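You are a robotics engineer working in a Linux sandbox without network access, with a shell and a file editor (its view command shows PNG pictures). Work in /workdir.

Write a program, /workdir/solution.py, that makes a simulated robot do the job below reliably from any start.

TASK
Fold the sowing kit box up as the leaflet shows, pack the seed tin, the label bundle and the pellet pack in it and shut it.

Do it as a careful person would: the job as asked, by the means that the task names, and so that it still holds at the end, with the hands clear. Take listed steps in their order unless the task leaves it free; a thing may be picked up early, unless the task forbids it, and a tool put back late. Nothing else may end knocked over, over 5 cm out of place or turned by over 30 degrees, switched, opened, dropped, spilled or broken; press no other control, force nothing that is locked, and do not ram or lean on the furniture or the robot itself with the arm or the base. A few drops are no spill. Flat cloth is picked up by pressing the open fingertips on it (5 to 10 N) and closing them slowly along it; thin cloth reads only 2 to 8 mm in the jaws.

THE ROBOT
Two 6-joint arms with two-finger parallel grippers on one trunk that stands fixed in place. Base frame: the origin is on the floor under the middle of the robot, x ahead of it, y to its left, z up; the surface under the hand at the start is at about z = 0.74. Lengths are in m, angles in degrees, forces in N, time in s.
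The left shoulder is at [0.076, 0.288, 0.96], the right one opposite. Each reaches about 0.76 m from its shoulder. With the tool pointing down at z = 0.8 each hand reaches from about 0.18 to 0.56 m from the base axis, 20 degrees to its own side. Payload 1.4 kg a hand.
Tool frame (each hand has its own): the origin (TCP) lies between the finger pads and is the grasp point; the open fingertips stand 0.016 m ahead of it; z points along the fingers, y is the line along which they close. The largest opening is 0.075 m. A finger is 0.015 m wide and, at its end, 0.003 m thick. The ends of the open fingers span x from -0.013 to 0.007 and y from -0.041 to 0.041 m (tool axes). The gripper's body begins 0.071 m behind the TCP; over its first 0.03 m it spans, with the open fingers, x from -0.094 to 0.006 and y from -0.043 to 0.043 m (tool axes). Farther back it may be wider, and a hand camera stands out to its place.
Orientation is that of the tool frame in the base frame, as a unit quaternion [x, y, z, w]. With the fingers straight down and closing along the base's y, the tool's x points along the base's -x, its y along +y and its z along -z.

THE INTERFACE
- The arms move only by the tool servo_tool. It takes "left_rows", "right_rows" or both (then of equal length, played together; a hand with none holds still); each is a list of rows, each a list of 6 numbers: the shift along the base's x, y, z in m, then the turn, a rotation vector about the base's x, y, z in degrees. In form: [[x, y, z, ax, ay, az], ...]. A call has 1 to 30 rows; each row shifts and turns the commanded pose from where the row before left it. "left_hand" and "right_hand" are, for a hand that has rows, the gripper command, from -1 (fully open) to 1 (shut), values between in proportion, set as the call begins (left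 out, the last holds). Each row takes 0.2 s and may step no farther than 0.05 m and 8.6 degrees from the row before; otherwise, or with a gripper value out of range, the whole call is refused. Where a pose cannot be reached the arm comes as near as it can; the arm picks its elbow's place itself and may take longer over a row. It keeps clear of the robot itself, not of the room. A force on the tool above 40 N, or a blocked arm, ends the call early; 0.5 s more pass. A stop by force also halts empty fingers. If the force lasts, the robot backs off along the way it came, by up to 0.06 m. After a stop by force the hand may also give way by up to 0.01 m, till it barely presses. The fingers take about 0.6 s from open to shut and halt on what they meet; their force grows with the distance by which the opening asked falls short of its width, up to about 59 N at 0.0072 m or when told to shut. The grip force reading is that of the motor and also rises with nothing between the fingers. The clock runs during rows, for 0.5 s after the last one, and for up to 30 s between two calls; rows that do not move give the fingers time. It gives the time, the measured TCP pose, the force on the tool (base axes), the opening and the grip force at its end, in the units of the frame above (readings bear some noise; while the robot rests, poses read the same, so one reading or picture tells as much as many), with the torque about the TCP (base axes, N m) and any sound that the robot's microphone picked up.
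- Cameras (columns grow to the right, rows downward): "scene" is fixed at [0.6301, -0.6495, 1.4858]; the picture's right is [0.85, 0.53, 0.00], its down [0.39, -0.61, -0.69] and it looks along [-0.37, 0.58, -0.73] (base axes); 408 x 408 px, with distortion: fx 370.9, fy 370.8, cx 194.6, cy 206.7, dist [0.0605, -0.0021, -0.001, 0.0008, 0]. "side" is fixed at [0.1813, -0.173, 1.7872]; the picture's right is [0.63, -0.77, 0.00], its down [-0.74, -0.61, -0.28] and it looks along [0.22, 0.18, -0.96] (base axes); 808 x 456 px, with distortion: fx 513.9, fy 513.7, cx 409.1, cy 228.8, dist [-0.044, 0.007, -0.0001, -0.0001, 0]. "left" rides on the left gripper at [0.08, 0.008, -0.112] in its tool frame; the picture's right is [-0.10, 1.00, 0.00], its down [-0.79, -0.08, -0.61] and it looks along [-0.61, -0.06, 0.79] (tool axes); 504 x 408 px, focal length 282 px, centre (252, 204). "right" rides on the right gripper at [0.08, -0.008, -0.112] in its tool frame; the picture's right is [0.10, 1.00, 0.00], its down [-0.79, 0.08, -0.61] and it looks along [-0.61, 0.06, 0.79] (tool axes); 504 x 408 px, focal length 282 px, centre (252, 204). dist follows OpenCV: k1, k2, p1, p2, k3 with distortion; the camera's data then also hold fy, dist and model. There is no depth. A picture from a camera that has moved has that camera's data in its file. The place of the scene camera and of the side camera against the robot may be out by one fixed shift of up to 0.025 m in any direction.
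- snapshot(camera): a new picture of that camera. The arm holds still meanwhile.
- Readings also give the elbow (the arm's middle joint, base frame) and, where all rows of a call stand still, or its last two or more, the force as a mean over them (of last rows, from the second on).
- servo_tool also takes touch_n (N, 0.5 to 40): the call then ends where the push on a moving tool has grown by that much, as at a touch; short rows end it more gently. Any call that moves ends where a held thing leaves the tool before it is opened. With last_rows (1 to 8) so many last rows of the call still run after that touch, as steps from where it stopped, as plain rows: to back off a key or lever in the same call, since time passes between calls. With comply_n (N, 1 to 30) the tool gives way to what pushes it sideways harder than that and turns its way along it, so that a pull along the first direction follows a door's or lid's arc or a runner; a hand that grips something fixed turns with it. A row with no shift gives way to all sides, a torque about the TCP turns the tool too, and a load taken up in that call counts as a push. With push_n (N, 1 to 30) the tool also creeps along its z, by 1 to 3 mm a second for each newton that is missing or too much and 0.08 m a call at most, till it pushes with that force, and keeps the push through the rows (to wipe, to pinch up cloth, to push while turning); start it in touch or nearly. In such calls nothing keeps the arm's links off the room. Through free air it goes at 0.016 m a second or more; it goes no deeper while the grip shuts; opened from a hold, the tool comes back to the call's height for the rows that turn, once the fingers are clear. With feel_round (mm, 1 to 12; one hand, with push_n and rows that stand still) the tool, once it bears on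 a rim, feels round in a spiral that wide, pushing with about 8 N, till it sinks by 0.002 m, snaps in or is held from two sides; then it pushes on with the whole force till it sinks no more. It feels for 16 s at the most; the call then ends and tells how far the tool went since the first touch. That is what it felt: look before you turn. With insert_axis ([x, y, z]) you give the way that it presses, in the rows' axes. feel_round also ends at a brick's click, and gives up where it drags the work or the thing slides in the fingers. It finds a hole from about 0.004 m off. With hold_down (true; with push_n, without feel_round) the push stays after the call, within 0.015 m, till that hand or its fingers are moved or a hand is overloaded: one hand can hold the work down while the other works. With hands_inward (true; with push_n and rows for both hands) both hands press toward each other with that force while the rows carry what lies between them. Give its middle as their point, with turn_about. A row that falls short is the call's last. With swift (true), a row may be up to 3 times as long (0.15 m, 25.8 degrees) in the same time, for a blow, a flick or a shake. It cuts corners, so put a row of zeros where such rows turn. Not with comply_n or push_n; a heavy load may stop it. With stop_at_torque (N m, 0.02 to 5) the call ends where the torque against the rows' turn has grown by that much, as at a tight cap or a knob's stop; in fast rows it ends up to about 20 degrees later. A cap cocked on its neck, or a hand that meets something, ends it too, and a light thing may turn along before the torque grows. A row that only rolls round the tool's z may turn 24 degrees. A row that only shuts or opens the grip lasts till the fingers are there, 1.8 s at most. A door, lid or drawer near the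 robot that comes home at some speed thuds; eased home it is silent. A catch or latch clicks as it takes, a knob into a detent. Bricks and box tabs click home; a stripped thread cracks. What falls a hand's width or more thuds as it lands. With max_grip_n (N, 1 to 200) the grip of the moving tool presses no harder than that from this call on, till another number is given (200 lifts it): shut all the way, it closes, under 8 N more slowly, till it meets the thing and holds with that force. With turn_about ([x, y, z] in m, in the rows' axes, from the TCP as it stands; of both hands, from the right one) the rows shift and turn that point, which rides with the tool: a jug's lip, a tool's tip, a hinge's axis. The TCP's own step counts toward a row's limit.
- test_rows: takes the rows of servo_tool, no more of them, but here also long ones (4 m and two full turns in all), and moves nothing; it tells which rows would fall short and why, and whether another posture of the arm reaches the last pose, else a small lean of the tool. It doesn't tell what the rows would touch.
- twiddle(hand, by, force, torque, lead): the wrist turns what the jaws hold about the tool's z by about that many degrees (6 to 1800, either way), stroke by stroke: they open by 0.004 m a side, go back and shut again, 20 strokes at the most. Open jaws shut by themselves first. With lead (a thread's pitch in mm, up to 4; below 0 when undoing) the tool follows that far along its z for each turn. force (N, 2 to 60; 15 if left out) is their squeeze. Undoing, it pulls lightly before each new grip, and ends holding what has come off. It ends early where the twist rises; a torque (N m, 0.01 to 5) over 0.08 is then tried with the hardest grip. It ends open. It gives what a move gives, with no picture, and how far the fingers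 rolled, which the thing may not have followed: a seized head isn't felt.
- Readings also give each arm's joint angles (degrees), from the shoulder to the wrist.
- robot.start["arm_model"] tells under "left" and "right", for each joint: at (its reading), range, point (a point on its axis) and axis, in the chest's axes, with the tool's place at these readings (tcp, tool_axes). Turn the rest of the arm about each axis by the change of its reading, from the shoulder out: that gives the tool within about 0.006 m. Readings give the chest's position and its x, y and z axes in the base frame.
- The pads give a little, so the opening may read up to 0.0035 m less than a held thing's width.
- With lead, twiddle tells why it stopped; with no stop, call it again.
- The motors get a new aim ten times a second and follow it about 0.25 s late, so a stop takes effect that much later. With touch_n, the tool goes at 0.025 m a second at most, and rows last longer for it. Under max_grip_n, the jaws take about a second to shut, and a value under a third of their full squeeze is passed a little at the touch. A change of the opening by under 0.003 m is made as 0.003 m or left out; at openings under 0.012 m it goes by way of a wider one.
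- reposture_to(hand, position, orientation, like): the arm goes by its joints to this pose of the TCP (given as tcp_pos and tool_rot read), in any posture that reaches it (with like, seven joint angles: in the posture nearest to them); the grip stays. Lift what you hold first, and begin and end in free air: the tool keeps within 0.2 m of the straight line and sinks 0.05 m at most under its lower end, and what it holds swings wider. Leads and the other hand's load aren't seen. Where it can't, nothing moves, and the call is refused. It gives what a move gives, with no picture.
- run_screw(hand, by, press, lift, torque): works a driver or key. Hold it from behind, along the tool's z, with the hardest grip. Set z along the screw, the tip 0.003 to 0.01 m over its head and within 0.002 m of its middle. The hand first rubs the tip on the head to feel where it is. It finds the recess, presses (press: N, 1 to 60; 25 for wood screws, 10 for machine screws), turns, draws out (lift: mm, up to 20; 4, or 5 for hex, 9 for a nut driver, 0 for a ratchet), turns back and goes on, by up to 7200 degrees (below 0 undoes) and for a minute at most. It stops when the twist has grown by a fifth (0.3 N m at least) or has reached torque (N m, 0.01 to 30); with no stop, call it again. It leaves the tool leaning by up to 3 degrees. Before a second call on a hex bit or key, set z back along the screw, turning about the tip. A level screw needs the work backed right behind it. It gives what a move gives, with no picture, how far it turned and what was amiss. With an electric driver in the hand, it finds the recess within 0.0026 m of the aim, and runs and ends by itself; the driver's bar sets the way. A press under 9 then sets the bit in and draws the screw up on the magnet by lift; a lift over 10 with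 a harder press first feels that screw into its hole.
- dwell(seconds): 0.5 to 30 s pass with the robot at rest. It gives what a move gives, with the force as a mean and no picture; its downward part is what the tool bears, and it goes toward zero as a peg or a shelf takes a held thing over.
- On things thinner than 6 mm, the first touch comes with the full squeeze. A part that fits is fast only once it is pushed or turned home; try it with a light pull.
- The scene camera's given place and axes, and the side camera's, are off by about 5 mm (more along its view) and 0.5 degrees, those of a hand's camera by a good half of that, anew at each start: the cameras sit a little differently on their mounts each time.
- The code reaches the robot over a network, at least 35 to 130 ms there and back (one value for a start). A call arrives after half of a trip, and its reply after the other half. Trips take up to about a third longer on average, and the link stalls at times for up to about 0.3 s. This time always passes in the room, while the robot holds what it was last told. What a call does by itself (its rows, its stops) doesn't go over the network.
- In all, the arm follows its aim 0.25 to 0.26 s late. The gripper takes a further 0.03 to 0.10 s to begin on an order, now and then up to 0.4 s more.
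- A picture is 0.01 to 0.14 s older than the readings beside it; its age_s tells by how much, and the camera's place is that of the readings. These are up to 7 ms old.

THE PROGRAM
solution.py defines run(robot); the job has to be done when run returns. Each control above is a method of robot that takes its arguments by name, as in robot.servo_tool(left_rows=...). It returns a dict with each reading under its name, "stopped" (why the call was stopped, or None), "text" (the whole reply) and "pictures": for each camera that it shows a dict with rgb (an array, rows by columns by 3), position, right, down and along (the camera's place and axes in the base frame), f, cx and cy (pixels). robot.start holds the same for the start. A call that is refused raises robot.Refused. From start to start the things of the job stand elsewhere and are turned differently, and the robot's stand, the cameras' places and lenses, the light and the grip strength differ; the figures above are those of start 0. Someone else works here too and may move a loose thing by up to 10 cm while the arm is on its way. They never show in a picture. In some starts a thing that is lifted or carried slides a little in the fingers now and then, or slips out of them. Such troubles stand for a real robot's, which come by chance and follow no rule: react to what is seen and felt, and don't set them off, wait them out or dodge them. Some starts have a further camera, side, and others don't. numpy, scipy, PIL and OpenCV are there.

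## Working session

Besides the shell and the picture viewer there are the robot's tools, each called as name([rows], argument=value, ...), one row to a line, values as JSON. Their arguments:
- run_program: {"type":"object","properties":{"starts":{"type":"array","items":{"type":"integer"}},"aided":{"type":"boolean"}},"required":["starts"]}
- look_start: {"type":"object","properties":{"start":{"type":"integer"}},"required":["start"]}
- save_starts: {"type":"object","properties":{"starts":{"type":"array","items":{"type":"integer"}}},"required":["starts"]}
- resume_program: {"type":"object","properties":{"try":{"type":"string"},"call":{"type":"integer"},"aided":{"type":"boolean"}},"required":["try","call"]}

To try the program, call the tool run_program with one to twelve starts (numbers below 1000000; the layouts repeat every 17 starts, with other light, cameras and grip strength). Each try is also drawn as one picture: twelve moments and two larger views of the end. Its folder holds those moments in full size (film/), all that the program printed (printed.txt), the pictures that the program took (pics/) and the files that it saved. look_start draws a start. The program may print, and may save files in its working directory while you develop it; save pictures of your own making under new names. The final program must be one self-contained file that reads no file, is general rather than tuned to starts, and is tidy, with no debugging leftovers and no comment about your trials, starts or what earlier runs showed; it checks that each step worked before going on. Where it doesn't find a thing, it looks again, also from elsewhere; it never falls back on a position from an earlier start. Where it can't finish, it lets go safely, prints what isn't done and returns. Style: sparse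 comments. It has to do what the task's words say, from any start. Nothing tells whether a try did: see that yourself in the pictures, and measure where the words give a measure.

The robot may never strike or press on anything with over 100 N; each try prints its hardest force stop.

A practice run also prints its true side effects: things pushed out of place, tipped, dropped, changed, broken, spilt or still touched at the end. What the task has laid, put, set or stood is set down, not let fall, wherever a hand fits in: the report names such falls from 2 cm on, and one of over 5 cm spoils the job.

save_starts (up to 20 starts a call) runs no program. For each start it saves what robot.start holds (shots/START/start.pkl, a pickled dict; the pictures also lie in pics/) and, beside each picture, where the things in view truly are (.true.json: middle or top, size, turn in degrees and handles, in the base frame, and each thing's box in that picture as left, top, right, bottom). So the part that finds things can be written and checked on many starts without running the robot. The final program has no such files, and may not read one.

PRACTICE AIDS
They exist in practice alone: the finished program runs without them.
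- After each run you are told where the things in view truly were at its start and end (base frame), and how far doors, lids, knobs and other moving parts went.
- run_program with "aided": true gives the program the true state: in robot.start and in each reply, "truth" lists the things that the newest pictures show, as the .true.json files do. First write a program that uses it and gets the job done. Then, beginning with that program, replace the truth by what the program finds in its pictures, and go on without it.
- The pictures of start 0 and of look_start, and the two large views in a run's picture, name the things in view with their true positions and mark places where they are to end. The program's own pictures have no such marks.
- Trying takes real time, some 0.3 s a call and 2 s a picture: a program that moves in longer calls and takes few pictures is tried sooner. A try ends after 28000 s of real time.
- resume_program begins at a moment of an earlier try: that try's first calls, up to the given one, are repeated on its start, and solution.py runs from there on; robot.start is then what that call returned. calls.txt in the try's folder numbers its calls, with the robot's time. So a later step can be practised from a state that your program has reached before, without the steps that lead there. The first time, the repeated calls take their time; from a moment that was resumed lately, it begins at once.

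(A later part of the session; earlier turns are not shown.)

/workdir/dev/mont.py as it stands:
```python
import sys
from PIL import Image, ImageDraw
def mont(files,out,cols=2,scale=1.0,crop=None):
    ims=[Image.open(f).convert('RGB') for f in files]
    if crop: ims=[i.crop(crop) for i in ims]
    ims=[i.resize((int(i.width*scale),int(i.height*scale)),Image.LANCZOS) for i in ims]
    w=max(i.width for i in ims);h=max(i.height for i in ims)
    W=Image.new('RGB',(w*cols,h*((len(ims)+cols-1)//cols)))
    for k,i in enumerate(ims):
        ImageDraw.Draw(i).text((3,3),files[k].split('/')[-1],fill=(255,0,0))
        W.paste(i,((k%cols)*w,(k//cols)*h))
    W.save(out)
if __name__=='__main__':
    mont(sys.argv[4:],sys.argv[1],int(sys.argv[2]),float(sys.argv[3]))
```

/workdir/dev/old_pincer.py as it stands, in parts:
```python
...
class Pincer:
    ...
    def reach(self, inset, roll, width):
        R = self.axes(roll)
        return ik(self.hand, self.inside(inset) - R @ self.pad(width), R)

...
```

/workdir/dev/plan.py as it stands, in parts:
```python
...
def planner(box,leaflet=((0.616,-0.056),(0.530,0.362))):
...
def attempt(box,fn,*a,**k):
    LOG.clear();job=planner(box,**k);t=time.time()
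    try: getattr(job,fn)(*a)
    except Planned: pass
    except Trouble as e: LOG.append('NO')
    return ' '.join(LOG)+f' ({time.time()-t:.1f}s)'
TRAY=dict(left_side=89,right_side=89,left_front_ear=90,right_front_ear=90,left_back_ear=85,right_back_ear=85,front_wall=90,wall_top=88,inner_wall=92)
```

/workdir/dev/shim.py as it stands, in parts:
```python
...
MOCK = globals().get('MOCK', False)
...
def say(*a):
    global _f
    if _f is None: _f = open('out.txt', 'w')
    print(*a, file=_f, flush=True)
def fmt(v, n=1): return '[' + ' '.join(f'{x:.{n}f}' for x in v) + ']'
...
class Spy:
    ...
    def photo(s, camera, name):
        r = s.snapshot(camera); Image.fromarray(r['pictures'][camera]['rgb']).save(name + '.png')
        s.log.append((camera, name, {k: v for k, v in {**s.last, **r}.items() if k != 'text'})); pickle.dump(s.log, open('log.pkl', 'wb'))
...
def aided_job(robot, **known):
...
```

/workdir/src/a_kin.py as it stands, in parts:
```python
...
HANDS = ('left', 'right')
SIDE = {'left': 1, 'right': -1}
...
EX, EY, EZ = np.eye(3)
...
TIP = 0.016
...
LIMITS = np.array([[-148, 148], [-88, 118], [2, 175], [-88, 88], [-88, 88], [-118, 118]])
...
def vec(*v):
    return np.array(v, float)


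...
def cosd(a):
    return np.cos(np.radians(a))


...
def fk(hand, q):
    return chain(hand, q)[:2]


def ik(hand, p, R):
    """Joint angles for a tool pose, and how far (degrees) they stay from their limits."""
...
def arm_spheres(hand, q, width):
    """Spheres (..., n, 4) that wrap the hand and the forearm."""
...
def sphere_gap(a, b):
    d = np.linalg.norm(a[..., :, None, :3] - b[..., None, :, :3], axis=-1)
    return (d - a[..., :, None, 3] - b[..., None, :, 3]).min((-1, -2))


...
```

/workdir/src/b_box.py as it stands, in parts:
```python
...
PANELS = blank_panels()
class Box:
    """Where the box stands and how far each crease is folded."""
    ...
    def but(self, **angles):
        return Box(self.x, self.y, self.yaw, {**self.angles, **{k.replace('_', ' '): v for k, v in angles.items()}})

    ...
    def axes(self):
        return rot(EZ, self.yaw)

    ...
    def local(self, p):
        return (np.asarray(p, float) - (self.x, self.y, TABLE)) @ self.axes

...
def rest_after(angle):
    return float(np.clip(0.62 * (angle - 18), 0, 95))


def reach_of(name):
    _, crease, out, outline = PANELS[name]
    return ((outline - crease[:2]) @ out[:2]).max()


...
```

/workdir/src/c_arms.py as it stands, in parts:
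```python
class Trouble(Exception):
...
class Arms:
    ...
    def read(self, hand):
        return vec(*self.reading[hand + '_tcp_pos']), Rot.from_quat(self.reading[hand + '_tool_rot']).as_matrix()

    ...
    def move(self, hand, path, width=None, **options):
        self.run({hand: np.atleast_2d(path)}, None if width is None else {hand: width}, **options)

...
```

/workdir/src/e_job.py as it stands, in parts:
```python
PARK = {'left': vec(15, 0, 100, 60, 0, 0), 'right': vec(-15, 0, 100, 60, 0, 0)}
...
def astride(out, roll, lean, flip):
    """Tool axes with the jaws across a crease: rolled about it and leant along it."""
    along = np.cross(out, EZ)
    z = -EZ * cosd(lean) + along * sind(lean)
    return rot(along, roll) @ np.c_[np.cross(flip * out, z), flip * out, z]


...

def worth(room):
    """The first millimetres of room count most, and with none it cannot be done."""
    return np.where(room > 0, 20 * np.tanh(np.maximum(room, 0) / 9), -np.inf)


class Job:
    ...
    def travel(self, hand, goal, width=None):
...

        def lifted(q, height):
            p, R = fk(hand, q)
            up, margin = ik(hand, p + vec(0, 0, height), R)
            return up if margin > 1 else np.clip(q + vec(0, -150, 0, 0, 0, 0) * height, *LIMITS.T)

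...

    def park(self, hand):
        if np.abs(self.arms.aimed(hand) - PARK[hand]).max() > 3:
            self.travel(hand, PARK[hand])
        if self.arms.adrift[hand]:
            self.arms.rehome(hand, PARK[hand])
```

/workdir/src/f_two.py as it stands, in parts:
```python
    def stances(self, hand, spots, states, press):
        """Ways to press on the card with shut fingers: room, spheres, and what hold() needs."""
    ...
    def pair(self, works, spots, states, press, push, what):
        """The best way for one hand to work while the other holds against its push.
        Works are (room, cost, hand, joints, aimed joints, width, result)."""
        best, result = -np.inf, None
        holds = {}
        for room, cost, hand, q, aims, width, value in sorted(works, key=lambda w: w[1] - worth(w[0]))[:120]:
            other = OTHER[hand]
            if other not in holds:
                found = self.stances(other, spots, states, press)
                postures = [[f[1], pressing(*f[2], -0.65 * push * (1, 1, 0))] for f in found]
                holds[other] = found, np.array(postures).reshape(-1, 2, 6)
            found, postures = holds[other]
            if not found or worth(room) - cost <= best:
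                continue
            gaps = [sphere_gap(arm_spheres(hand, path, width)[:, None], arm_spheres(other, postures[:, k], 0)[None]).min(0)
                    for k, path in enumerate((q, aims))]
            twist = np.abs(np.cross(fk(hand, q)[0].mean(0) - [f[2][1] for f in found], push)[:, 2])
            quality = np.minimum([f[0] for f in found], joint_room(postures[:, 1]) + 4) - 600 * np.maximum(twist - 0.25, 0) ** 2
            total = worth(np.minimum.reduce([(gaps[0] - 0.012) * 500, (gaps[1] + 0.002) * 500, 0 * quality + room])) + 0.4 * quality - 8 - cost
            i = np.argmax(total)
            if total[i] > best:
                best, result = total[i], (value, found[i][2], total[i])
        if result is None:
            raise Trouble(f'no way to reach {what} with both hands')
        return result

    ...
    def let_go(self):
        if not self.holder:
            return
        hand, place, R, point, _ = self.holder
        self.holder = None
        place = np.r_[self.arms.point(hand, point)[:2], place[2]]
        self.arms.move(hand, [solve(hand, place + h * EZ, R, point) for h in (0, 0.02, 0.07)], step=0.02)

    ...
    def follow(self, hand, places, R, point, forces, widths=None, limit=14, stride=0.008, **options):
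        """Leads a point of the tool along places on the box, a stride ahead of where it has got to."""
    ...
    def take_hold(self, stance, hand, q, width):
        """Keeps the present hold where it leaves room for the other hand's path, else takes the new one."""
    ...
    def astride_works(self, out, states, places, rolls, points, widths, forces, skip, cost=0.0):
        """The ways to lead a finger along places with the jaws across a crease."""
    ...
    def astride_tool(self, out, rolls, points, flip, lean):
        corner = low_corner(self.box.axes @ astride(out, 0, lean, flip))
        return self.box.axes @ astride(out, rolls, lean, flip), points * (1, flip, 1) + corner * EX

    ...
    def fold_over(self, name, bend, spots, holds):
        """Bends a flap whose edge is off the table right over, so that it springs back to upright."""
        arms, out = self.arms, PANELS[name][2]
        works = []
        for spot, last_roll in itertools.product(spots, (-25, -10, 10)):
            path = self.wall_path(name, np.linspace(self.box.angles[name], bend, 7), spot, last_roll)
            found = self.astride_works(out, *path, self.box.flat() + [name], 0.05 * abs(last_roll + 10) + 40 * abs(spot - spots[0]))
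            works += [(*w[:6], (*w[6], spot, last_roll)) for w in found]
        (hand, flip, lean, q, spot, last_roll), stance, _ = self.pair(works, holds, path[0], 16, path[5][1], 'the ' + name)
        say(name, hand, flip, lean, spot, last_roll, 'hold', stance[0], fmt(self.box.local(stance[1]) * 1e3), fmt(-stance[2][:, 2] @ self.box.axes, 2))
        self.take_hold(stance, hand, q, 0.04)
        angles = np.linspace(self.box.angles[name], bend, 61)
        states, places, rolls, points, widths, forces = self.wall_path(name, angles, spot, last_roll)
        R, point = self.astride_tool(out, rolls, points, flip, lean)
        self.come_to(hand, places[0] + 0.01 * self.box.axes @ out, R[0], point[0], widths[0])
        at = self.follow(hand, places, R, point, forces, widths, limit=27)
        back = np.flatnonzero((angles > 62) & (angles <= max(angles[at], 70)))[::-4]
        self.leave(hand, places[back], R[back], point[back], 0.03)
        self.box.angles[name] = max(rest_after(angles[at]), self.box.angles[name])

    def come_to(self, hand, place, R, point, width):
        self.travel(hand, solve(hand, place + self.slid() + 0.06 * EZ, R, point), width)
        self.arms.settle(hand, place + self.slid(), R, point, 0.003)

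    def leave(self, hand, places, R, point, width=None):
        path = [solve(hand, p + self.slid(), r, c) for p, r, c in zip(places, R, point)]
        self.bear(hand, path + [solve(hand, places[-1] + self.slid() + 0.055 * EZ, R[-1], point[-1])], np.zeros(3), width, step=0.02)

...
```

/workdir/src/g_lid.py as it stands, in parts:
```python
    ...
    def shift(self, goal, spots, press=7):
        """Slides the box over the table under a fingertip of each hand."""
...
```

View /workdir/start0/pics/000_scene.png

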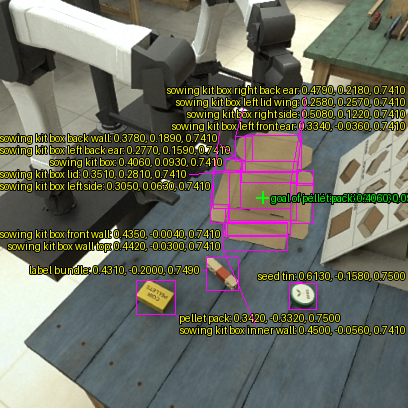

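```bash
cd /workdir && python - <<'P'
import re
s=open('src/e_job.py').read()
old=s[s.index("        def lifted(q, height):"):s.index("    def park(self, hand):")]
new='''        aside = 0.07 * SIDE[hand] * EY
        vias = [[], [PARK[hand]]] + [[moved(hand, goal, aside + (x, 0, 0.03))] for x in (0, -0.05, 0.05)]
        best = None
        for height, via in itertools.product((0, 0.04, 0.08, 0.14), vias):
            knots = [start, moved(hand, start, height * EZ), *via, moved(hand, goal, height * EZ), goal]
            path = np.vstack([np.linspace(a, b, int(np.abs(b - a).max() / 5) + 2)[1:] for a, b in zip(knots, knots[1:])])
            room = min(self.room(hand, path, opening, self.box, tip=-0.1), 12)
            if best is None or room - 0.03 * len(path) > best[0]:
                best = room - 0.03 * len(path), path, room
            if room == 12:
                break
        ends = self.room(hand, vec(start, goal), opening, self.box, tip=-0.1)
        if best[2] < min(ends, 0) - 1:
            raise Trouble(f'no free way for the {hand} hand')
        arms.move(hand, best[1], width, step=0.045, turn=8, max_grip_n=200)

'''
s=s.replace(old,new)
s=s.replace('''def worth(room):''','''def moved(hand, q, shift):
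    """Joint angles with the tool shifted, or raised at the shoulder where that is out of reach."""
    p, R = fk(hand, q)
    there, margin = ik(hand, p + shift, R)
    return there if margin > 1 else np.clip(q + vec(0, -150, 0, 0, 0, 0) * shift[2], *LIMITS.T)


def worth(room):''')
open('src/e_job.py','w').write(s)
s=open('src/f_two.py').read()
s=s.replace('''            gaps = [sphere_gap(arm_spheres(hand, path, width)[:, None], arm_spheres(other, postures[:, k], 0)[None]).min(0)
                    for k, path in enumerate((q, aims))]
''','''            way = np.vstack([q, *[moved(hand, q[k], 0.06 * EZ) for k in (0, len(q) // 2)]])
            gaps = [sphere_gap(arm_spheres(hand, path, width)[:, None], arm_spheres(other, postures[:, k], 0)[None]).min(0)
                    for k, path in enumerate((way, aims))]
            crossed = np.maximum(SIDE[hand] * (vec(*[f[2][1][1] for f in found]) - fk(hand, q)[0][:, 1].mean()) + 0.04, 0)
''')
s=s.replace("+ 0.4 * quality - 8 - cost","+ 0.4 * quality - 8 - cost - 100 * crossed")
open('src/f_two.py','w').write(s)
P
cat > /tmp/p.py <<'P'
exec(open('/workdir/dev/plan.py').read())
for pose in ((0.374,-0.053,6.3),(0.38,-0.08,0),(0.40,-0.10,0),(0.40,-0.06,0)):
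  box=Box(*pose).but(**TRAY,left_lid_wing=22,right_lid_wing=27,lid_flap=20)
  for name,s in (('left lid wing',-1),('right lid wing',1)):
    print(pose,attempt(box,'fold_over',name,172,[-s*0.013,s*0.012,-s*0.04],[(s*x,y) for y in (0.135,0.16,0.11,0.2) for x in (-0.06,-0.035,0.0)]))
P
python /tmp/p.py
```

```text
(0.374, -0.053, 6.3) score 11.3 left lid wing left -1 10 0.04 -25 hold right [60.0 135.0 3.0] [-0.05 -0.50 0.87] (12.4s)
(0.374, -0.053, 6.3) score 16.8 right lid wing left 1 10 -0.013 -25 hold right [-60.0 135.0 3.0] [-0.03 -0.26 0.97] (5.6s)
(0.38, -0.08, 0) score 16.9 left lid wing left -1 0 0.013 -25 hold right [60.0 135.0 3.0] [-0.00 -0.50 0.87] (8.7s)
(0.38, -0.08, 0) score 17.3 right lid wing left 1 0 -0.04 -10 hold right [-60.0 110.0 3.0] [-0.26 0.00 0.97] (6.7s)
(0.4, -0.1, 0) score 17.0 left lid wing left -1 0 0.04 -25 hold right [60.0 135.0 3.0] [-0.00 -0.50 0.87] (8.9s)
(0.4, -0.1, 0) score 15.2 right lid wing left 1 10 -0.013 -10 hold right [-35.0 135.0 3.0] [-0.50 0.00 0.87] (5.3s)
(0.4, -0.06, 0) score 15.1 left lid wing left 1 -20 0.04 -10 hold right [0.0 135.0 3.0] [-0.18 -0.18 0.97] (12.2s)
(0.4, -0.06, 0) score 16.8 right lid wing left 1 0 -0.013 -10 hold right [-35.0 135.0 3.0] [-0.50 0.00 0.87] (3.1s)
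```

```bash
cd /workdir && cat > dev/t9.py <<'P'
def run(robot):
    spy,job=aided_job(robot)
    def see(**k):
        if MOCK: job.box=job.box.but(**k)
        else: job.see()
    say('STAGE fold')
    for name,s in (('left lid wing',-1),('right lid wing',1)):
        job.fold_over(name,172,[-s*0.013,s*0.012,-s*0.04],[(s*x,y) for y in (0.135,0.16,0.11) for x in (-0.06,-0.035,0.0)]);see()
    job.fold_over('lid flap',120,[0,0.03,-0.03],[(0,0.14),(0,0.16),(0,0.11)]);see()
    job.let_go();job.park('left');job.park('right');job.see()
    spy.photo('scene','a')
P
./mk dev/t9.py 0 049 555; grep -v err /tmp/dry/out.txt | grep -v '^#' | head
```

```text
dry ok, calls 37
== box 374 -53 6.3 FW=89 WT=86 IW=93 LF=20 LS=89 LFE=90 LBE=82 LLW=22 RS=89 RFE=90 RBE=80 RLW=27
STAGE fold
left lid wing left -1 10 0.04 -25 hold right [60.0 135.0 3.0] [-0.05 -0.50 0.87]
right lid wing left -1 0 -0.04 -25 hold right [-35.0 110.0 3.0] [-0.20 -0.16 0.97]
lid flap left 1 0 0 -25 hold right [0.0 140.0 3.0] [-0.03 -0.26 0.97]
```

resume_program(try="runs/049_start0", call=555, aided=true)

```text
start 0: the program ran to its end; ended at 1048 s after 77 calls; force stops 0; side effects: none; picture: runs/050_start0/film.png
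truly, at the start (base frame, m): sowing kit box middle [0.406, 0.093, 0.741], turned 16.0 degrees; seed tin middle [0.613, -0.158, 0.75], turned 118.0 degrees; sowing kit box inside top [0.406, 0.094, 0.743], turned 16.0 degrees; label bundle middle [0.431, -0.2, 0.749], turned -17.0 degrees; pellet pack middle [0.342, -0.332, 0.75], turned -178.0 degrees; sowing kit box left side middle [0.305, 0.063, 0.741], turned to -0.0 degrees (shut 90.0, open 0.0); sowing kit box left back ear middle [0.277, 0.159, 0.741], turned to 0.0 degrees (shut 90.0, open 0.0); sowing kit box left front ear middle [0.334, -0.036, 0.741], turned to -0.0 degrees (shut 90.0, open 0.0); sowing kit box back wall middle [0.378, 0.189, 0.741], turned to -0.0 degrees (shut 90.0, open 0.0); sowing kit box front wall middle [0.435, -0.004, 0.741], turned to -0.0 degrees (shut 90.0, open 0.0); sowing kit box wall top middle [0.442, -0.03, 0.741], turned to -0.0 degrees (shut 90.0, open 0.0); sowing kit box inner wall middle [0.45, -0.056, 0.741], turned to 0.0 degrees (shut 90.0, open 0.0); sowing kit box right side middle [0.508, 0.122, 0.741], turned to -0.0 degrees (shut 90.0, open 0.0); sowing kit box left lid wing middle [0.258, 0.257, 0.741], turned to 0.0 degrees (shut 90.0, open 0.0); sowing kit box lid middle [0.351, 0.281, 0.741], turned to 0.0 degrees (shut 90.0, open 0.0); sowing kit box right back ear middle [0.479, 0.218, 0.741], turned to 0.0 degrees (shut 90.0, open 0.0)
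truly, at the end (base frame, m): sowing kit box middle [0.365, -0.047, 0.742], turned 3.0 degrees; seed tin middle [0.613, -0.158, 0.75], turned 118.0 degrees; sowing kit box inside top [0.365, -0.045, 0.743], turned 3.0 degrees; label bundle middle [0.431, -0.2, 0.749], turned -17.0 degrees; pellet pack middle [0.342, -0.332, 0.75], turned -178.0 degrees; sowing kit box lid flap middle [0.351, 0.231, 0.758], turned to 59.9 degrees (shut 90.0, open 0.0); sowing kit box right lid wing middle [0.433, 0.156, 0.76], turned to 86.8 degrees (shut 90.0, open 0.0); sowing kit box wall top middle [0.369, -0.12, 0.79], turned to 86.4 degrees (shut 90.0, open 0.0); sowing kit box left lid wing middle [0.275, 0.148, 0.76], turned to 81.1 degrees (shut 90.0, open 0.0); sowing kit box lid middle [0.355, 0.149, 0.741], turned to 0.1 degrees (shut 90.0, open 0.0); sowing kit box front wall middle [0.369, -0.123, 0.766], turned to 89.4 degrees (shut 90.0, open 0.0); sowing kit box inner wall middle [0.369, -0.116, 0.766], turned to 92.7 degrees (shut 90.0, open 0.0); leaflet middle [0.672, 0.172, 0.873], turned -79.0 degrees; sowing kit box left side middle [0.283, -0.051, 0.766], turned to 89.0 degrees (shut 90.0, open 0.0); sowing kit box back wall middle [0.36, 0.054, 0.742], turned to -0.1 degrees (shut 90.0, open 0.0); sowing kit box right side middle [0.447, -0.042, 0.766], turned to 89.0 degrees (shut 90.0, open 0.0)
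truly, parts that move: sowing kit box left side turns from 90 (shut) to 0 (open) degrees: -0 at the start, -0 to 89 on the way, 89 at the end; sowing kit box left back ear turns from 90 (shut) to 0 (open) degrees: 0 at the start, 0 to 81.9 on the way, 81.8 at the end; sowing kit box left front ear turns from 90 (shut) to 0 (open) degrees: -0 at the start, -0 to -0 on the way, -0 at the end; sowing kit box back wall turns from 90 (shut) to 0 (open) degrees: -0 at the start, -0.2 to -0 on the way, -0.1 at the end; sowing kit box front wall turns from 90 (shut) to 0 (open) degrees: -0 at the start, -0 to 89.4 on the way, 89.4 at the end; sowing kit box wall top turns from 90 (shut) to 0 (open) degrees: -0 at the start, -0 to 86.5 on the way, 86.4 at the end; sowing kit box inner wall turns from 90 (shut) to 0 (open) degrees: 0 at the start, 0 to 92.7 on the way, 92.7 at the end; sowing kit box right side turns from 90 (shut) to 0 (open) degrees: -0 at the start, -0 to 89 on the way, 89 at the end
```

```bash
cd /workdir && ./oe | cut -c1-175; python dev/mont.py pics/m.png 2 2 runs/050_start0/a.png runs/050_start0/film/11*.png
```

```text
== box 374 -53 6.3 FW=89 WT=86 IW=93 LF=20 LS=89 LFE=90 LBE=82 LLW=22 RS=89 RFE=90 RBE=80 RLW=27
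STAGE fold
left lid wing left -1 10 0.04 -25 hold right [60.0 135.0 3.0] [-0.05 -0.50 0.87]
#557 R[60 139 78] w0 f[3 2 0]
#558 R[61 141 18] w0 f[-1 0 -1]
#559 R[58 137 6] w0 f[1 1 -3]
#560 R[56 136 3] w0 f[0 0 -14]
#561 L[-106 246 68] w50 f[1 0 0]
#562 L[-105 245 8] w50 f[0 0 0]
#563 L[-102 246 8] w50 f[0 0 0]
#564 L[-99 244 8] w50 f[0 -1 0]
#565 L[-87 240 9] w50 f[3 -1 -2] R[53 138 3] w0 f[-4 -1 -14]  box 374 -53 6.2 | err 0 3 [-5 6 0] slid [-3 2 0] ff [4.1 0 -1.2] felt [3.8 0.7 -0.7]
#566 L[-85 243 16] w50 f[1 0 1] R[54 137 2] w0 f[-2 0 -14] LLW=28 box 372 -53 6.0 | err 8 6 [2 1 2] slid [-3 1 0] ff [2.5 0 0.4] felt [2 0.5 3.1]
#567 L[-86 244 21] w47 f[1 1 1] R[54 136 2] w0 f[1 0 -13] L=1 LLW=32 box 370 -51 4.9 | err 11 10 [3 -4 0] slid [-2 1 0] ff [2.3 0 1.2] felt [1.8 0 4.0]
#568 L[-88 243 26] w40 f[1 0 1] R[54 137 2] w0 f[0 -1 -13] L=2 LLW=37 box 367 -50 3.3 | err 15 13 [4 -6 -1] slid [-2 1 0] ff [2.7 0 1.7] felt [2.9 -0.6 3.8]
#569 L[-87 243 29] w35 f[3 0 1] R[54 137 3] w0 f[-2 0 -13] LLW=43 box 365 -49 2.7 | err 18 16 [5 -7 -1] slid [-2 2 0] ff [3 0 1.4] felt [3.8 -1.1 2.8]
#570 L[-89 243 31] w30 f[3 -1 1] R[53 138 2] w0 f[-3 0 -14] L=1 LLW=47 box 364 -49 2.0 | err 21 18 [6 -7 0] slid [-3 3 0] ff [3.4 0 1.1] felt [4.8 -1.3 2.3]
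#571 L[-87 242 32] w27 f[4 -2 -1] R[53 137 3] w0 f[-4 0 -14] L=0 LLW=53 box 364 -48 2.0 | err 23 20 [5 -8 -1] slid [-3 3 0] ff [3.5 0 0.8] felt [5.5 -1.8 1.2]
#572 L[-88 241 33] w20 f[5 -3 -1] R[52 138 3] w0 f[-4 1 -13] LLW=58 box 363 -48 1.2 | err 27 23 [5 -7 0] slid [-3 4 0] ff [3.9 0 0.2] felt [6.5 -2.4 -0.2]
#573 L[-79 236 34] w20 f[5 -4 0] R[51 139 3] w0 f[-3 1 -13] LLW=70 | err 30 31 [-1 -1 0] slid [-4 4 0] ff [4 0 -0.3] felt [6.1 -2.4 0.2]
#574 L[-75 236 35] w20 f[6 -3 -1] R[51 138 3] w0 f[-3 2 -13] LLW=77 | err 37 34 [5 -1 0] slid [-3 4 0] ff [4.1 0 -1.7] felt [8.3 -1.8 -3.6]
#575 L[-66 235 34] w20 f[5 -1 -2] R[50 139 3] w0 f[-7 -1 -12] LLW=98 | err 40 41 [-1 2 0] slid [-4 4 0] ff [4 0 -2.3] felt [7.5 -1.6 -3.5]
#576 L[-55 235 30] w20 f[3 -3 -5] R[51 138 3] w0 f[-5 0 -14] LLW=126 | err 47 48 [-3 2 -1] slid [-4 4 0] ff [3.4 0 -3.7] felt [6.1 -1.6 -4.7]
#577 L[-48 234 22] w20 f[2 -3 -4] R[51 138 3] w0 f[-4 0 -14] LLW=151 | err 54 55 [-4 3 -1] slid [-3 4 0] ff [2.3 0 -4.9] felt [4.2 -1.5 -5.6]
#578 L[-46 235 14] w20 f[3 -2 -7] R[52 138 3] w0 f[-2 1 -13] LLW=172 | err 60 60 [-4 3 -1] slid [-3 3 0] ff [1 0 -5.7] felt [2.7 -1.2 -6.6]
#579 L[-95 237 79] w30 f[0 0 1] R[55 137 3] w0 f[-1 0 -13] LLW=81
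== box 363 -48 1.2 FW=89 WT=86 IW=93 LF=20 LS=89 LFE=90 LBE=82 LLW=81 RS=89 RFE=90 RBE=80 RLW=27
right lid wing left -1 0 -0.013 -25 hold right [-35.0 110.0 3.0] [-0.26 0.01 0.97]
#581 R[54 136 72] w0 f[0 0 1]
#582 L[6 432 244] w30 f[0 -1 -1]
#583 R[-33 105 71] w0 f[-1 0 0]
#584 R[-33 106 15] w0 f[-2 -1 0]
#585 R[-35 103 6] w0 f[1 1 -5]
#586 R[-38 104 3] w0 f[0 -1 -18]
#587 L[91 214 67] w50 f[1 0 0]
#588 L[93 213 8] w50 f[1 -1 -1]
#589 L[94 212 6] w50 f[2 0 1]
#590 L[97 211 7] w50 f[1 -1 0]
#591 L[81 212 6] w50 f[-4 0 -2] R[-36 103 3] w0 f[1 0 -15] RLW=30 | err 0 1 [8 -3 2] slid [2 -1 0] ff [-3.4 0 -1.2] felt [-4.6 0.3 0.7]
#592 L[80 211 12] w50 f[-3 -1 0] R[-36 102 3] w0 f[4 0 -16] L=1 RLW=37 | err 6 5 [4 -2 5] slid [2 -2 0] ff [-2.3 0 0.1] felt [-3.8 0.5 3.8]
#593 L[79 209 22] w46 f[-2 1 1] R[-36 102 3] w0 f[3 0 -16] L=6 RLW=41 | err 10 11 [1 0 0] slid [2 -2 0] ff [-2.1 0 1.1] felt [-3.5 0.6 4.5]
#594 L[79 206 32] w36 f[-2 0 2] R[-35 103 3] w0 f[2 -1 -16] L=9 RLW=54 box 363 -48 1.7 | err 16 17 [-1 3 -5] slid [2 -2 0] ff [-3 0 1.5] felt [-4.3 0.5 3.3]
#595 L[77 207 31] w26 f[-2 0 0] R[-36 102 3] w0 f[3 0 -15] L=6 RLW=62 box 364 -47 1.9 | err 23 20 [-3 0 -1] slid [2 -1 0] ff [-3.6 0 0.6] felt [-5.2 0.4 2.7]
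#596 L[73 209 32] w20 f[-3 0 -1] R[-35 102 3] w0 f[4 0 -16] L=5 RLW=72 box 364 -47 2.1 | err 27 26 [-1 -1 0] slid [2 -1 0] ff [-3.9 0 0] felt [-5.5 0.2 2.3]
#597 L[72 209 31] w20 f[-7 -1 1] R[-35 102 3] w0 f[4 -1 -14] L=4 | err 33 27 [-7 -1 2] slid [2 -1 0] ff [-4.1 0 -1.1] felt [-6.3 -0.1 1.8]
#598 L[72 210 31] w20 f[-7 -1 0] R[-35 102 4] w0 f[4 -1 -16] | err 34 28 [-8 -2 2] slid [2 -1 0] ff [-4.1 0 -1.3] felt [-7.1 -0.5 2.1]
#599 L[70 209 32] w20 f[-5 -1 0] R[-35 102 3] w0 f[5 1 -15] RLW=79 box 365 -46 2.8 | err 35 31 [-5 -3 2] slid [3 -1 0] ff [-4.1 0 -1.4] felt [-7.5 -0.9 2.2]
#600 L[65 209 33] w20 f[-7 -2 0] R[-34 102 3] w0 f[5 0 -16] L=3 RLW=92 box 365 -46 2.9 | err 38 35 [-4 -3 1] slid [3 -1 0] ff [-4 0 -2.0] felt [-7.7 -1.4 1.7]
#601 L[58 210 30] w20 f[-6 -1 0] R[-34 102 4] w0 f[5 2 -15] L=2 RLW=110 box 365 -46 3.0 | err 41 41 [-1 -3 2] slid [3 -1 0] ff [-3.9 0 -2.6] felt [-7.4 -1.9 1.7]
#602 L[51 210 25] w20 f[-6 -2 -1] R[-34 102 4] w0 f[5 2 -16] L=0 RLW=130 | err 47 49 [0 -3 3] slid [3 -1 0] ff [-3.3 0 -3.8] felt [-6.6 -2 1.4]
#603 L[46 210 18] w20 f[-6 -2 -2] R[-35 103 3] w0 f[5 0 -15] RLW=150 | err 55 55 [-1 -3 0] slid [2 -1 0] ff [-2.1 0 -5.1] felt [-5.4 -2.4 -0.4]
#604 L[43 209 13] w20 f[-4 -1 -3] R[-35 103 4] w0 f[4 1 -16] RLW=167 | err 60 59 [0 -1 -1] slid [2 0 0] ff [-1 0 -5.7] felt [-4.5 -2.7 -1.3]
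#605 L[74 209 76] w30 f[0 -1 0] R[-36 103 3] w0 f[0 0 -17] RLW=87
== box 365 -46 3.0 FW=89 WT=86 IW=93 LF=20 LS=89 LFE=90 LBE=82 LLW=81 RS=89 RFE=90 RBE=80 RLW=87
lid flap left 1 0 0 -25 hold right [-0.0 140.0 3.0] [-0.01 -0.26 0.97]
#607 R[-37 100 72] w0 f[-1 0 0]
#608 L[17 430 241] w30 f[0 0 -1]
#609 R[6 143 76] w0 f[1 1 1]
#610 R[5 144 15] w0 f[0 1 -1]
#611 R[4 139 4] w0 f[0 0 -4]
#612 R[3 137 1] w0 f[-1 -1 -16]
#613 L[-4 295 66] w50 f[1 0 -1]
#614 L[-4 294 8] w50 f[0 0 0]
#615 L[-2 293 7] w50 f[2 -1 0]
#616 L[-1 292 8] w50 f[0 -1 0]
#617 L[-2 280 7] w50 f[-1 -4 -2] R[2 139 1] w0 f[2 3 -15] LF=19 | err 0 3 [1 4 2] slid [-1 2 0] ff [0 -4.3 -1.1] felt [-0.5 -2.1 1.8]
#618 L[-2 278 13] w50 f[0 -4 0] R[3 138 1] w0 f[0 0 -15] LF=29 | err 10 8 [3 -2 2] slid [0 1 0] ff [0 -2.9 0.1] felt [-0.9 -0.9 4.8]
#619 L[-2 273 21] w50 f[1 -2 1] R[4 138 1] w0 f[-1 -2 -15] L=1 LF=40 | err 15 15 [3 -2 -1] ff [0 -2.6 1.0] felt [-0.4 -1 4.4]
#620 L[-2 273 25] w42 f[0 -3 2] R[3 138 1] w0 f[0 0 -17] LF=48 | err 22 19 [2 -4 1] ff [0 -2.7 1.9] felt [-0.2 -2.1 5.4]
#621 L[-2 268 29] w38 f[1 -3 0] R[2 140 1] w0 f[0 2 -15] L=0 LF=62 box 365 -47 3.0 | err 26 27 [2 1 -1] slid [-1 1 0] ff [0 -3.1 1.7] felt [0 -2.4 4.2]
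#622 L[-2 263 32] w29 f[2 -3 0] R[2 140 1] w0 f[1 2 -16] LF=77 | err 34 35 [1 1 0] slid [-1 2 0] ff [0 -3.7 1.0] felt [0 -2.6 3.2]
#623 L[-2 257 33] w20 f[0 -4 1] R[2 140 1] w0 f[1 2 -16] L=1 LF=98 | err 45 47 [1 2 1] slid [-1 1 0] ff [0 -4.3 -0.2] felt [0 -2.1 2.9]
#624 L[-2 250 33] w20 f[2 -4 -1] R[3 140 1] w0 f[-1 1 -16] L=0 LF=113 | err 56 56 [2 -1 2] slid [-1 1 0] ff [0 -4.4 -1.7] felt [0.1 -2.2 2.1]
#625 L[-2 247 33] w20 f[1 -3 1] R[2 140 1] w0 f[0 0 -15] LF=119 | err 60 59 [2 -2 2] slid [-1 1 0] ff [0 -4.3 -2.3] felt [0.2 -2.2 2.3]
#626 L[-7 271 80] w30 f[0 1 1] R[3 138 1] w0 f[0 0 -16] LF=60
== box 365 -47 3.0 FW=89 WT=86 IW=93 LF=60 LS=89 LFE=90 LBE=82 LLW=81 RS=89 RFE=90 RBE=80 RLW=87
#628 R[0 137 71] w0 f[-3 -2 0]
#629 L[18 429 241] w30 f[1 -1 1]
#630 R[-17 -333 245] w0 f[-1 0 0]
== box 365 -47 3.0 FW=89 WT=86 IW=93 LF=60 LS=89 LFE=90 LBE=82 LLW=81 RS=89 RFE=90 RBE=80 RLW=87
```

View /workdir/pics/m.png

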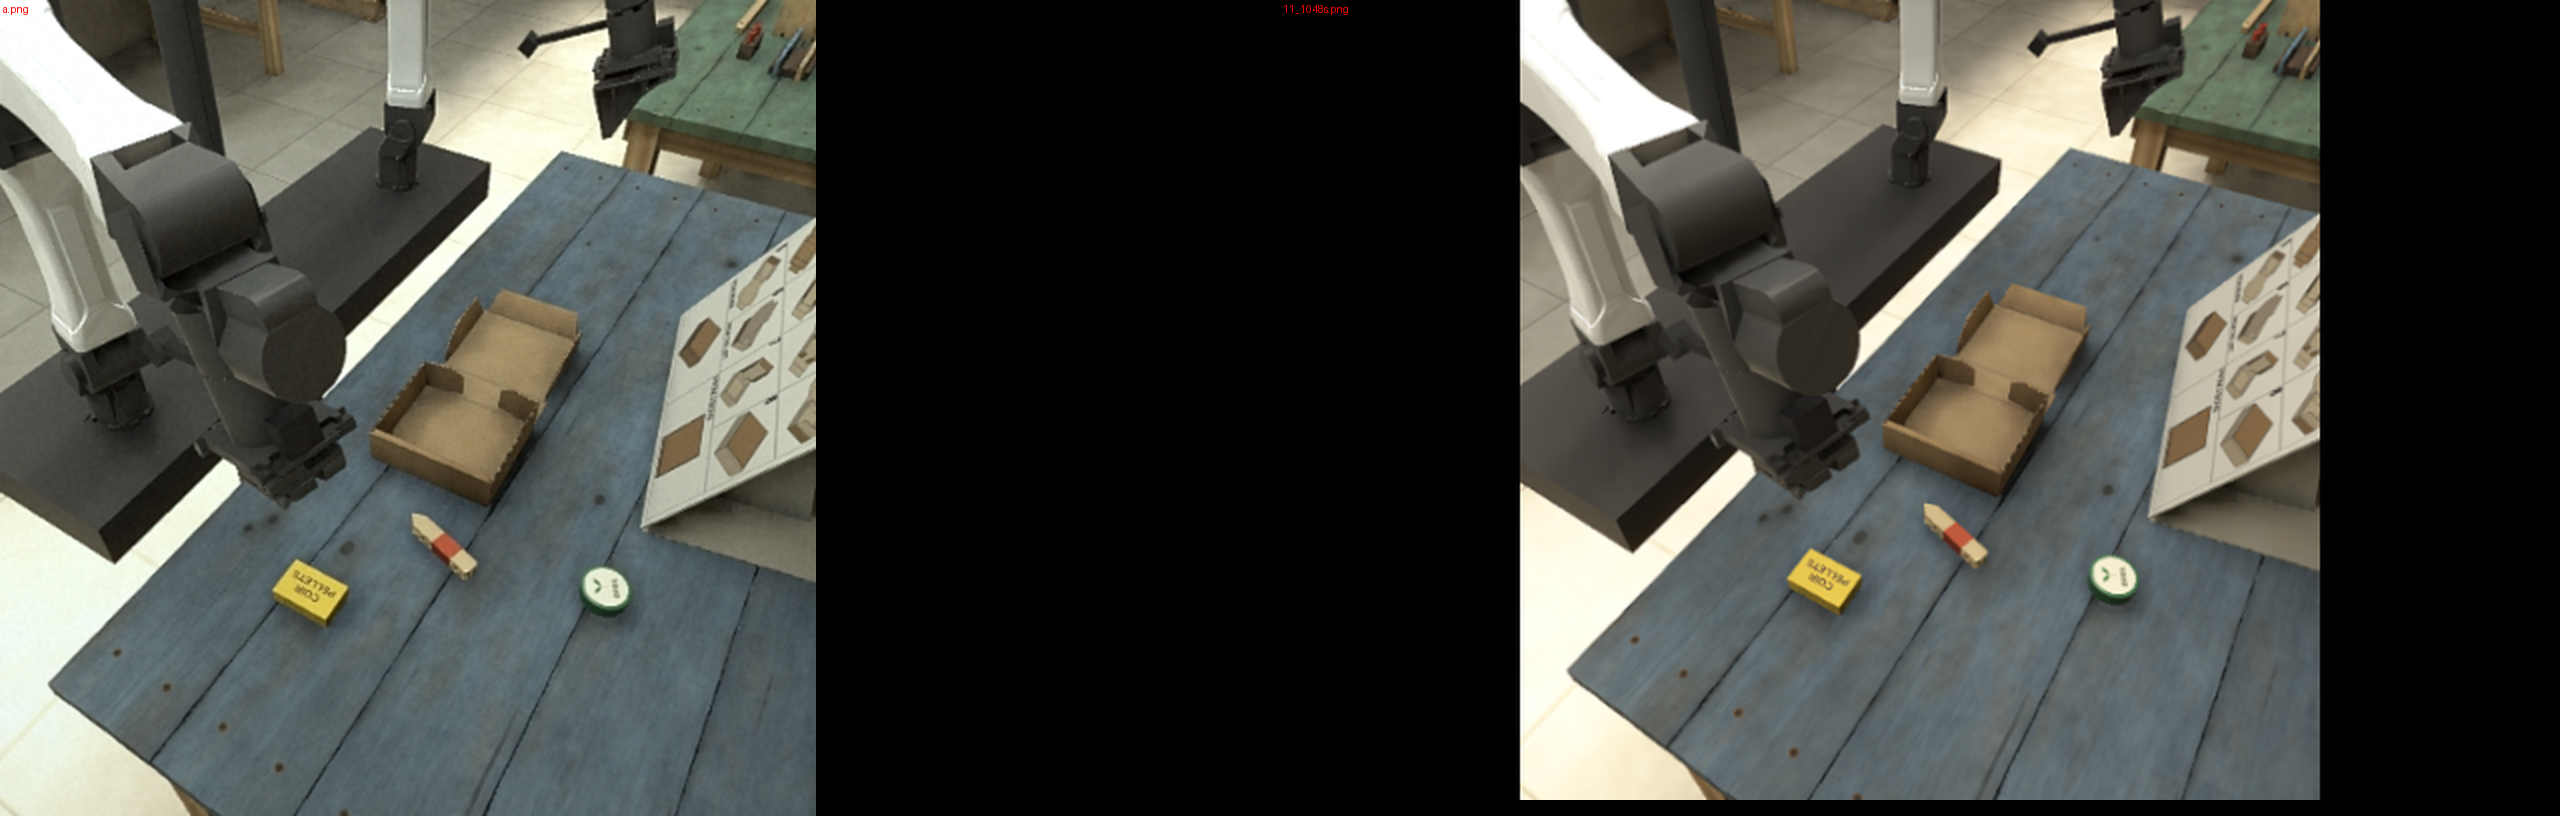

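```bash
cd /workdir && cat >> src/g_lid.py <<'P'

    def raise_lid(self, holds):
        """Carries the lid by its far edge up and over, which creases the back wall."""
        angles = self.box.angles
        total = np.linspace(angles['back wall'] + angles['lid'], 125, 61)
        states = [self.box.but(back_wall=0.57 * a, lid=0.43 * a) for a in total]
        rolls, widths = np.interp(total, (40, 125), (-28, -10)), np.interp(total, (10, 60), (0.045, 0.07))
        places = []
        for state, R, a in zip(states, self.box.axes @ astride(EY, rolls, 0, 1), total):
            frames, hinge = state.frames(), PANELS['lid flap'][1][1]
            bite = np.interp(a, (0, 25), (-0.004, 0.016))
            outline = vec(*[frames[n][0] @ (0, y, 0) + frames[n][1] for n, y in
                            (('lid', hinge), ('lid', hinge - max(bite, 0)), ('lid flap', hinge + reach_of('lid flap')))]) @ R
            places.append(R @ (outline[0, 0], outline[:, 1].max(), outline[0, 2] + bite))
        places, points = vec(*places), np.c_[0 * widths, widths / 2, 0 * widths + TIP]
        forces = np.c_[0 * total, -np.interp(total, (0, 40), (2, 1)), cosd(total)] @ self.box.axes.T
        path = [a[::10] for a in (states, places, rolls, points, widths, forces)]
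        (hand, flip, lean, q), stance, score = self.pair(self.astride_works(EY, *path, ['lid', 'lid flap']), holds, path[0], 10, forces[30], 'the lid')
        say('lid', round(score, 1), hand, flip, lean, 'hold', stance[0], fmt(self.box.local(stance[1]) * 1e3), fmt(-stance[2][:, 2] @ self.box.axes, 2))
        self.take_hold(stance, hand, q, 0.06)
        R, point = self.astride_tool(EY, rolls, points, flip, lean)
        self.come_to(hand, places[0] + 0.012 * self.box.axes[:, 1] + 0.002 * EZ, R[0], point[0], widths[0])
        at = self.follow(hand, places, R, point, forces, widths, limit=8, stride=0.022)
        back = np.flatnonzero((total > 40) & (total <= max(total[at], 45)))[::-4]
        self.leave(hand, places[back], R[back], point[back])
        self.box = self.box.but(back_wall=rest_after(0.57 * total[at]), lid=rest_after(0.43 * total[at]))
P
python - <<'P'
s=open('/workdir/src/f_two.py').read()
s=s.replace("back = np.flatnonzero((angles > 62) & (angles <= max(angles[at], 70)))[::-4]\n        self.leave(hand, places[back], R[back], point[back], 0.03)",
"back = np.flatnonzero((angles > min(rest_after(angles[at]) - 15, angles[at] - 8)) & (angles <= angles[at]))[::-4]\n        self.leave(hand, places[back], R[back], point[back], 0.04)")
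open('/workdir/src/f_two.py','w').write(s)
P
cat > dev/t10.py <<'P'
def run(robot):
    spy,job=aided_job(robot)
    def see(**k):
        if MOCK: job.box=job.box.but(**k)
        else: job.see()
    for name,s in (('left lid wing',-1),('right lid wing',1)):
        job.fold_over(name,175,[-s*0.013,s*0.012,-s*0.04],[(s*x,y) for y in (0.135,0.16,0.11) for x in (-0.06,-0.035,0.0)]);see()
    job.raise_lid([(0,0),(0,-0.03),(0,0.03)]);see()
    job.let_go();job.park('left');job.park('right');job.see()
    spy.photo('scene','a')
P
./mk dev/t10.py 0 050 631; grep -v err /tmp/dry/out.txt | grep -v '^#' | head
```

```text
== box 365 -47 3.0 FW=89 WT=86 IW=93 LF=60 LS=89 LFE=90 LBE=82 LLW=81 RS=89 RFE=90 RBE=80 RLW=87
left lid wing left -1 -30 0.04 10 hold right [0.0 135.0 3.0] [-0.01 -0.26 0.97]
right lid wing left -1 0 -0.013 -25 hold right [-35.0 110.0 3.0] [-0.19 -0.17 0.97]Traceback (most recent call last):
  File "/workdir/dev/dry.py", line 43, in <module>
    G={'__name__':'sol','MOCK':True};exec(compile(src,'solution.py','exec'),G);m=Mock();G['run'](m);print('dry ok, calls',m.n)
                                                                                        ~~~~~~~~^^^
  File "solution.py", line 1099, in run
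    job.raise_lid([(0,0),(0,-0.03),(0,0.03)]);see()
    ~~~~~~~~~~~~~^^^^^^^^^^^^^^^^^^^^^^^^^^^^
  File "solution.py", line 985, in raise_lid
    (hand, flip, lean, q), stance, score = self.pair(self.astride_works(EY, *path, ['lid', 'lid flap']), holds, path[0], 10, forces[30], 'the lid')
                                           ~~~~~~~~~^^^^^^^^^^^^^^^^^^^^^^^^^^^^^^^^^^^^^^^^^^^^^^^^^^^^^^^^^^^^^^^^^^^^^^^^^^^^^^^^^^^^^^^^^^^^^^^
  File "solution.py", line 574, in pair
    raise Trouble(f'no way to reach {what} with both hands')
sol.Trouble: no way to reach the lid with both hands
```

```bash
cd /workdir && cat >> dev/plan.py <<'P'
def why(box,fn,*a):
    job=planner(box)
    def pair(works,spots,states,press,push,what):
        for w in sorted(works,key=lambda w:w[1]-worth(w[0]))[:8]: print('  work room %.1f cost %.1f'%w[:2],[x for x in w[6] if np.ndim(x)==0])
        for h in HANDS:
            f=job.stances(h,spots,states,press);print('  stances',h,len(f),[(round(x[0],1),fmt(box.local(x[2][1])*1e3,0),fmt(-x[2][2][:,2]@box.axes,2)) for x in f[:3]])
            ws=sorted([w for w in works if w[2]!=h],key=lambda w:w[1]-worth(w[0]))[:4]
            for w in ws:
                if f:
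                    g=sphere_gap(arm_spheres(w[2],w[3],w[5])[:,None],arm_spheres(h,vec(*[x[1] for x in f]),0)[None]);i=np.argmax(g.min(0));print('     gaps',fmt(g[:,i]*1e3,0))
        raise Planned
    job.pair=pair
    try: getattr(job,fn)(*a)
    except Planned: pass
P
cat > /tmp/p.py <<'P'
exec(open('/workdir/dev/plan.py').read())
box=Box(0.365,-0.047,3).but(**TRAY,left_lid_wing=88,right_lid_wing=88,lid_flap=60)
why(box,'raise_lid',[(0,0),(0,-0.03),(0,0.03)])
P
python /tmp/p.py
```

```text
  work room 14.5 cost 0.0 ['left', 1, 0]
  work room 20.0 cost 1.5 ['left', 1, 10]
  work room 20.0 cost 3.0 ['left', 1, 20]
  work room 8.0 cost 4.5 ['left', 1, 30]
  work room -7.8 cost 6.0 ['left', 1, 40]
  stances left 3 [(np.float64(4.2), '[-0 -30 3]', '[-0.26 0.01 0.97]'), (np.float64(3.3), '[-0 -30 3]', '[-0.50 0.03 0.87]'), (np.float64(2.5), '[0 30 3]', '[-0.37 -0.33 0.87]')]
  stances right 4 [(np.float64(4.2), '[-0 -30 3]', '[-0.26 0.01 0.97]'), (np.float64(4.0), '[-0 -30 3]', '[-0.19 -0.17 0.97]'), (np.float64(3.3), '[-0 -30 3]', '[-0.50 0.03 0.87]')]
     gaps [214 188 155 101 51 2 -30]
     gaps [215 189 157 106 56 9 -30]
     gaps [215 189 158 111 64 15 -28]
     gaps [185 162 131 95 41 -11 -24]
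```

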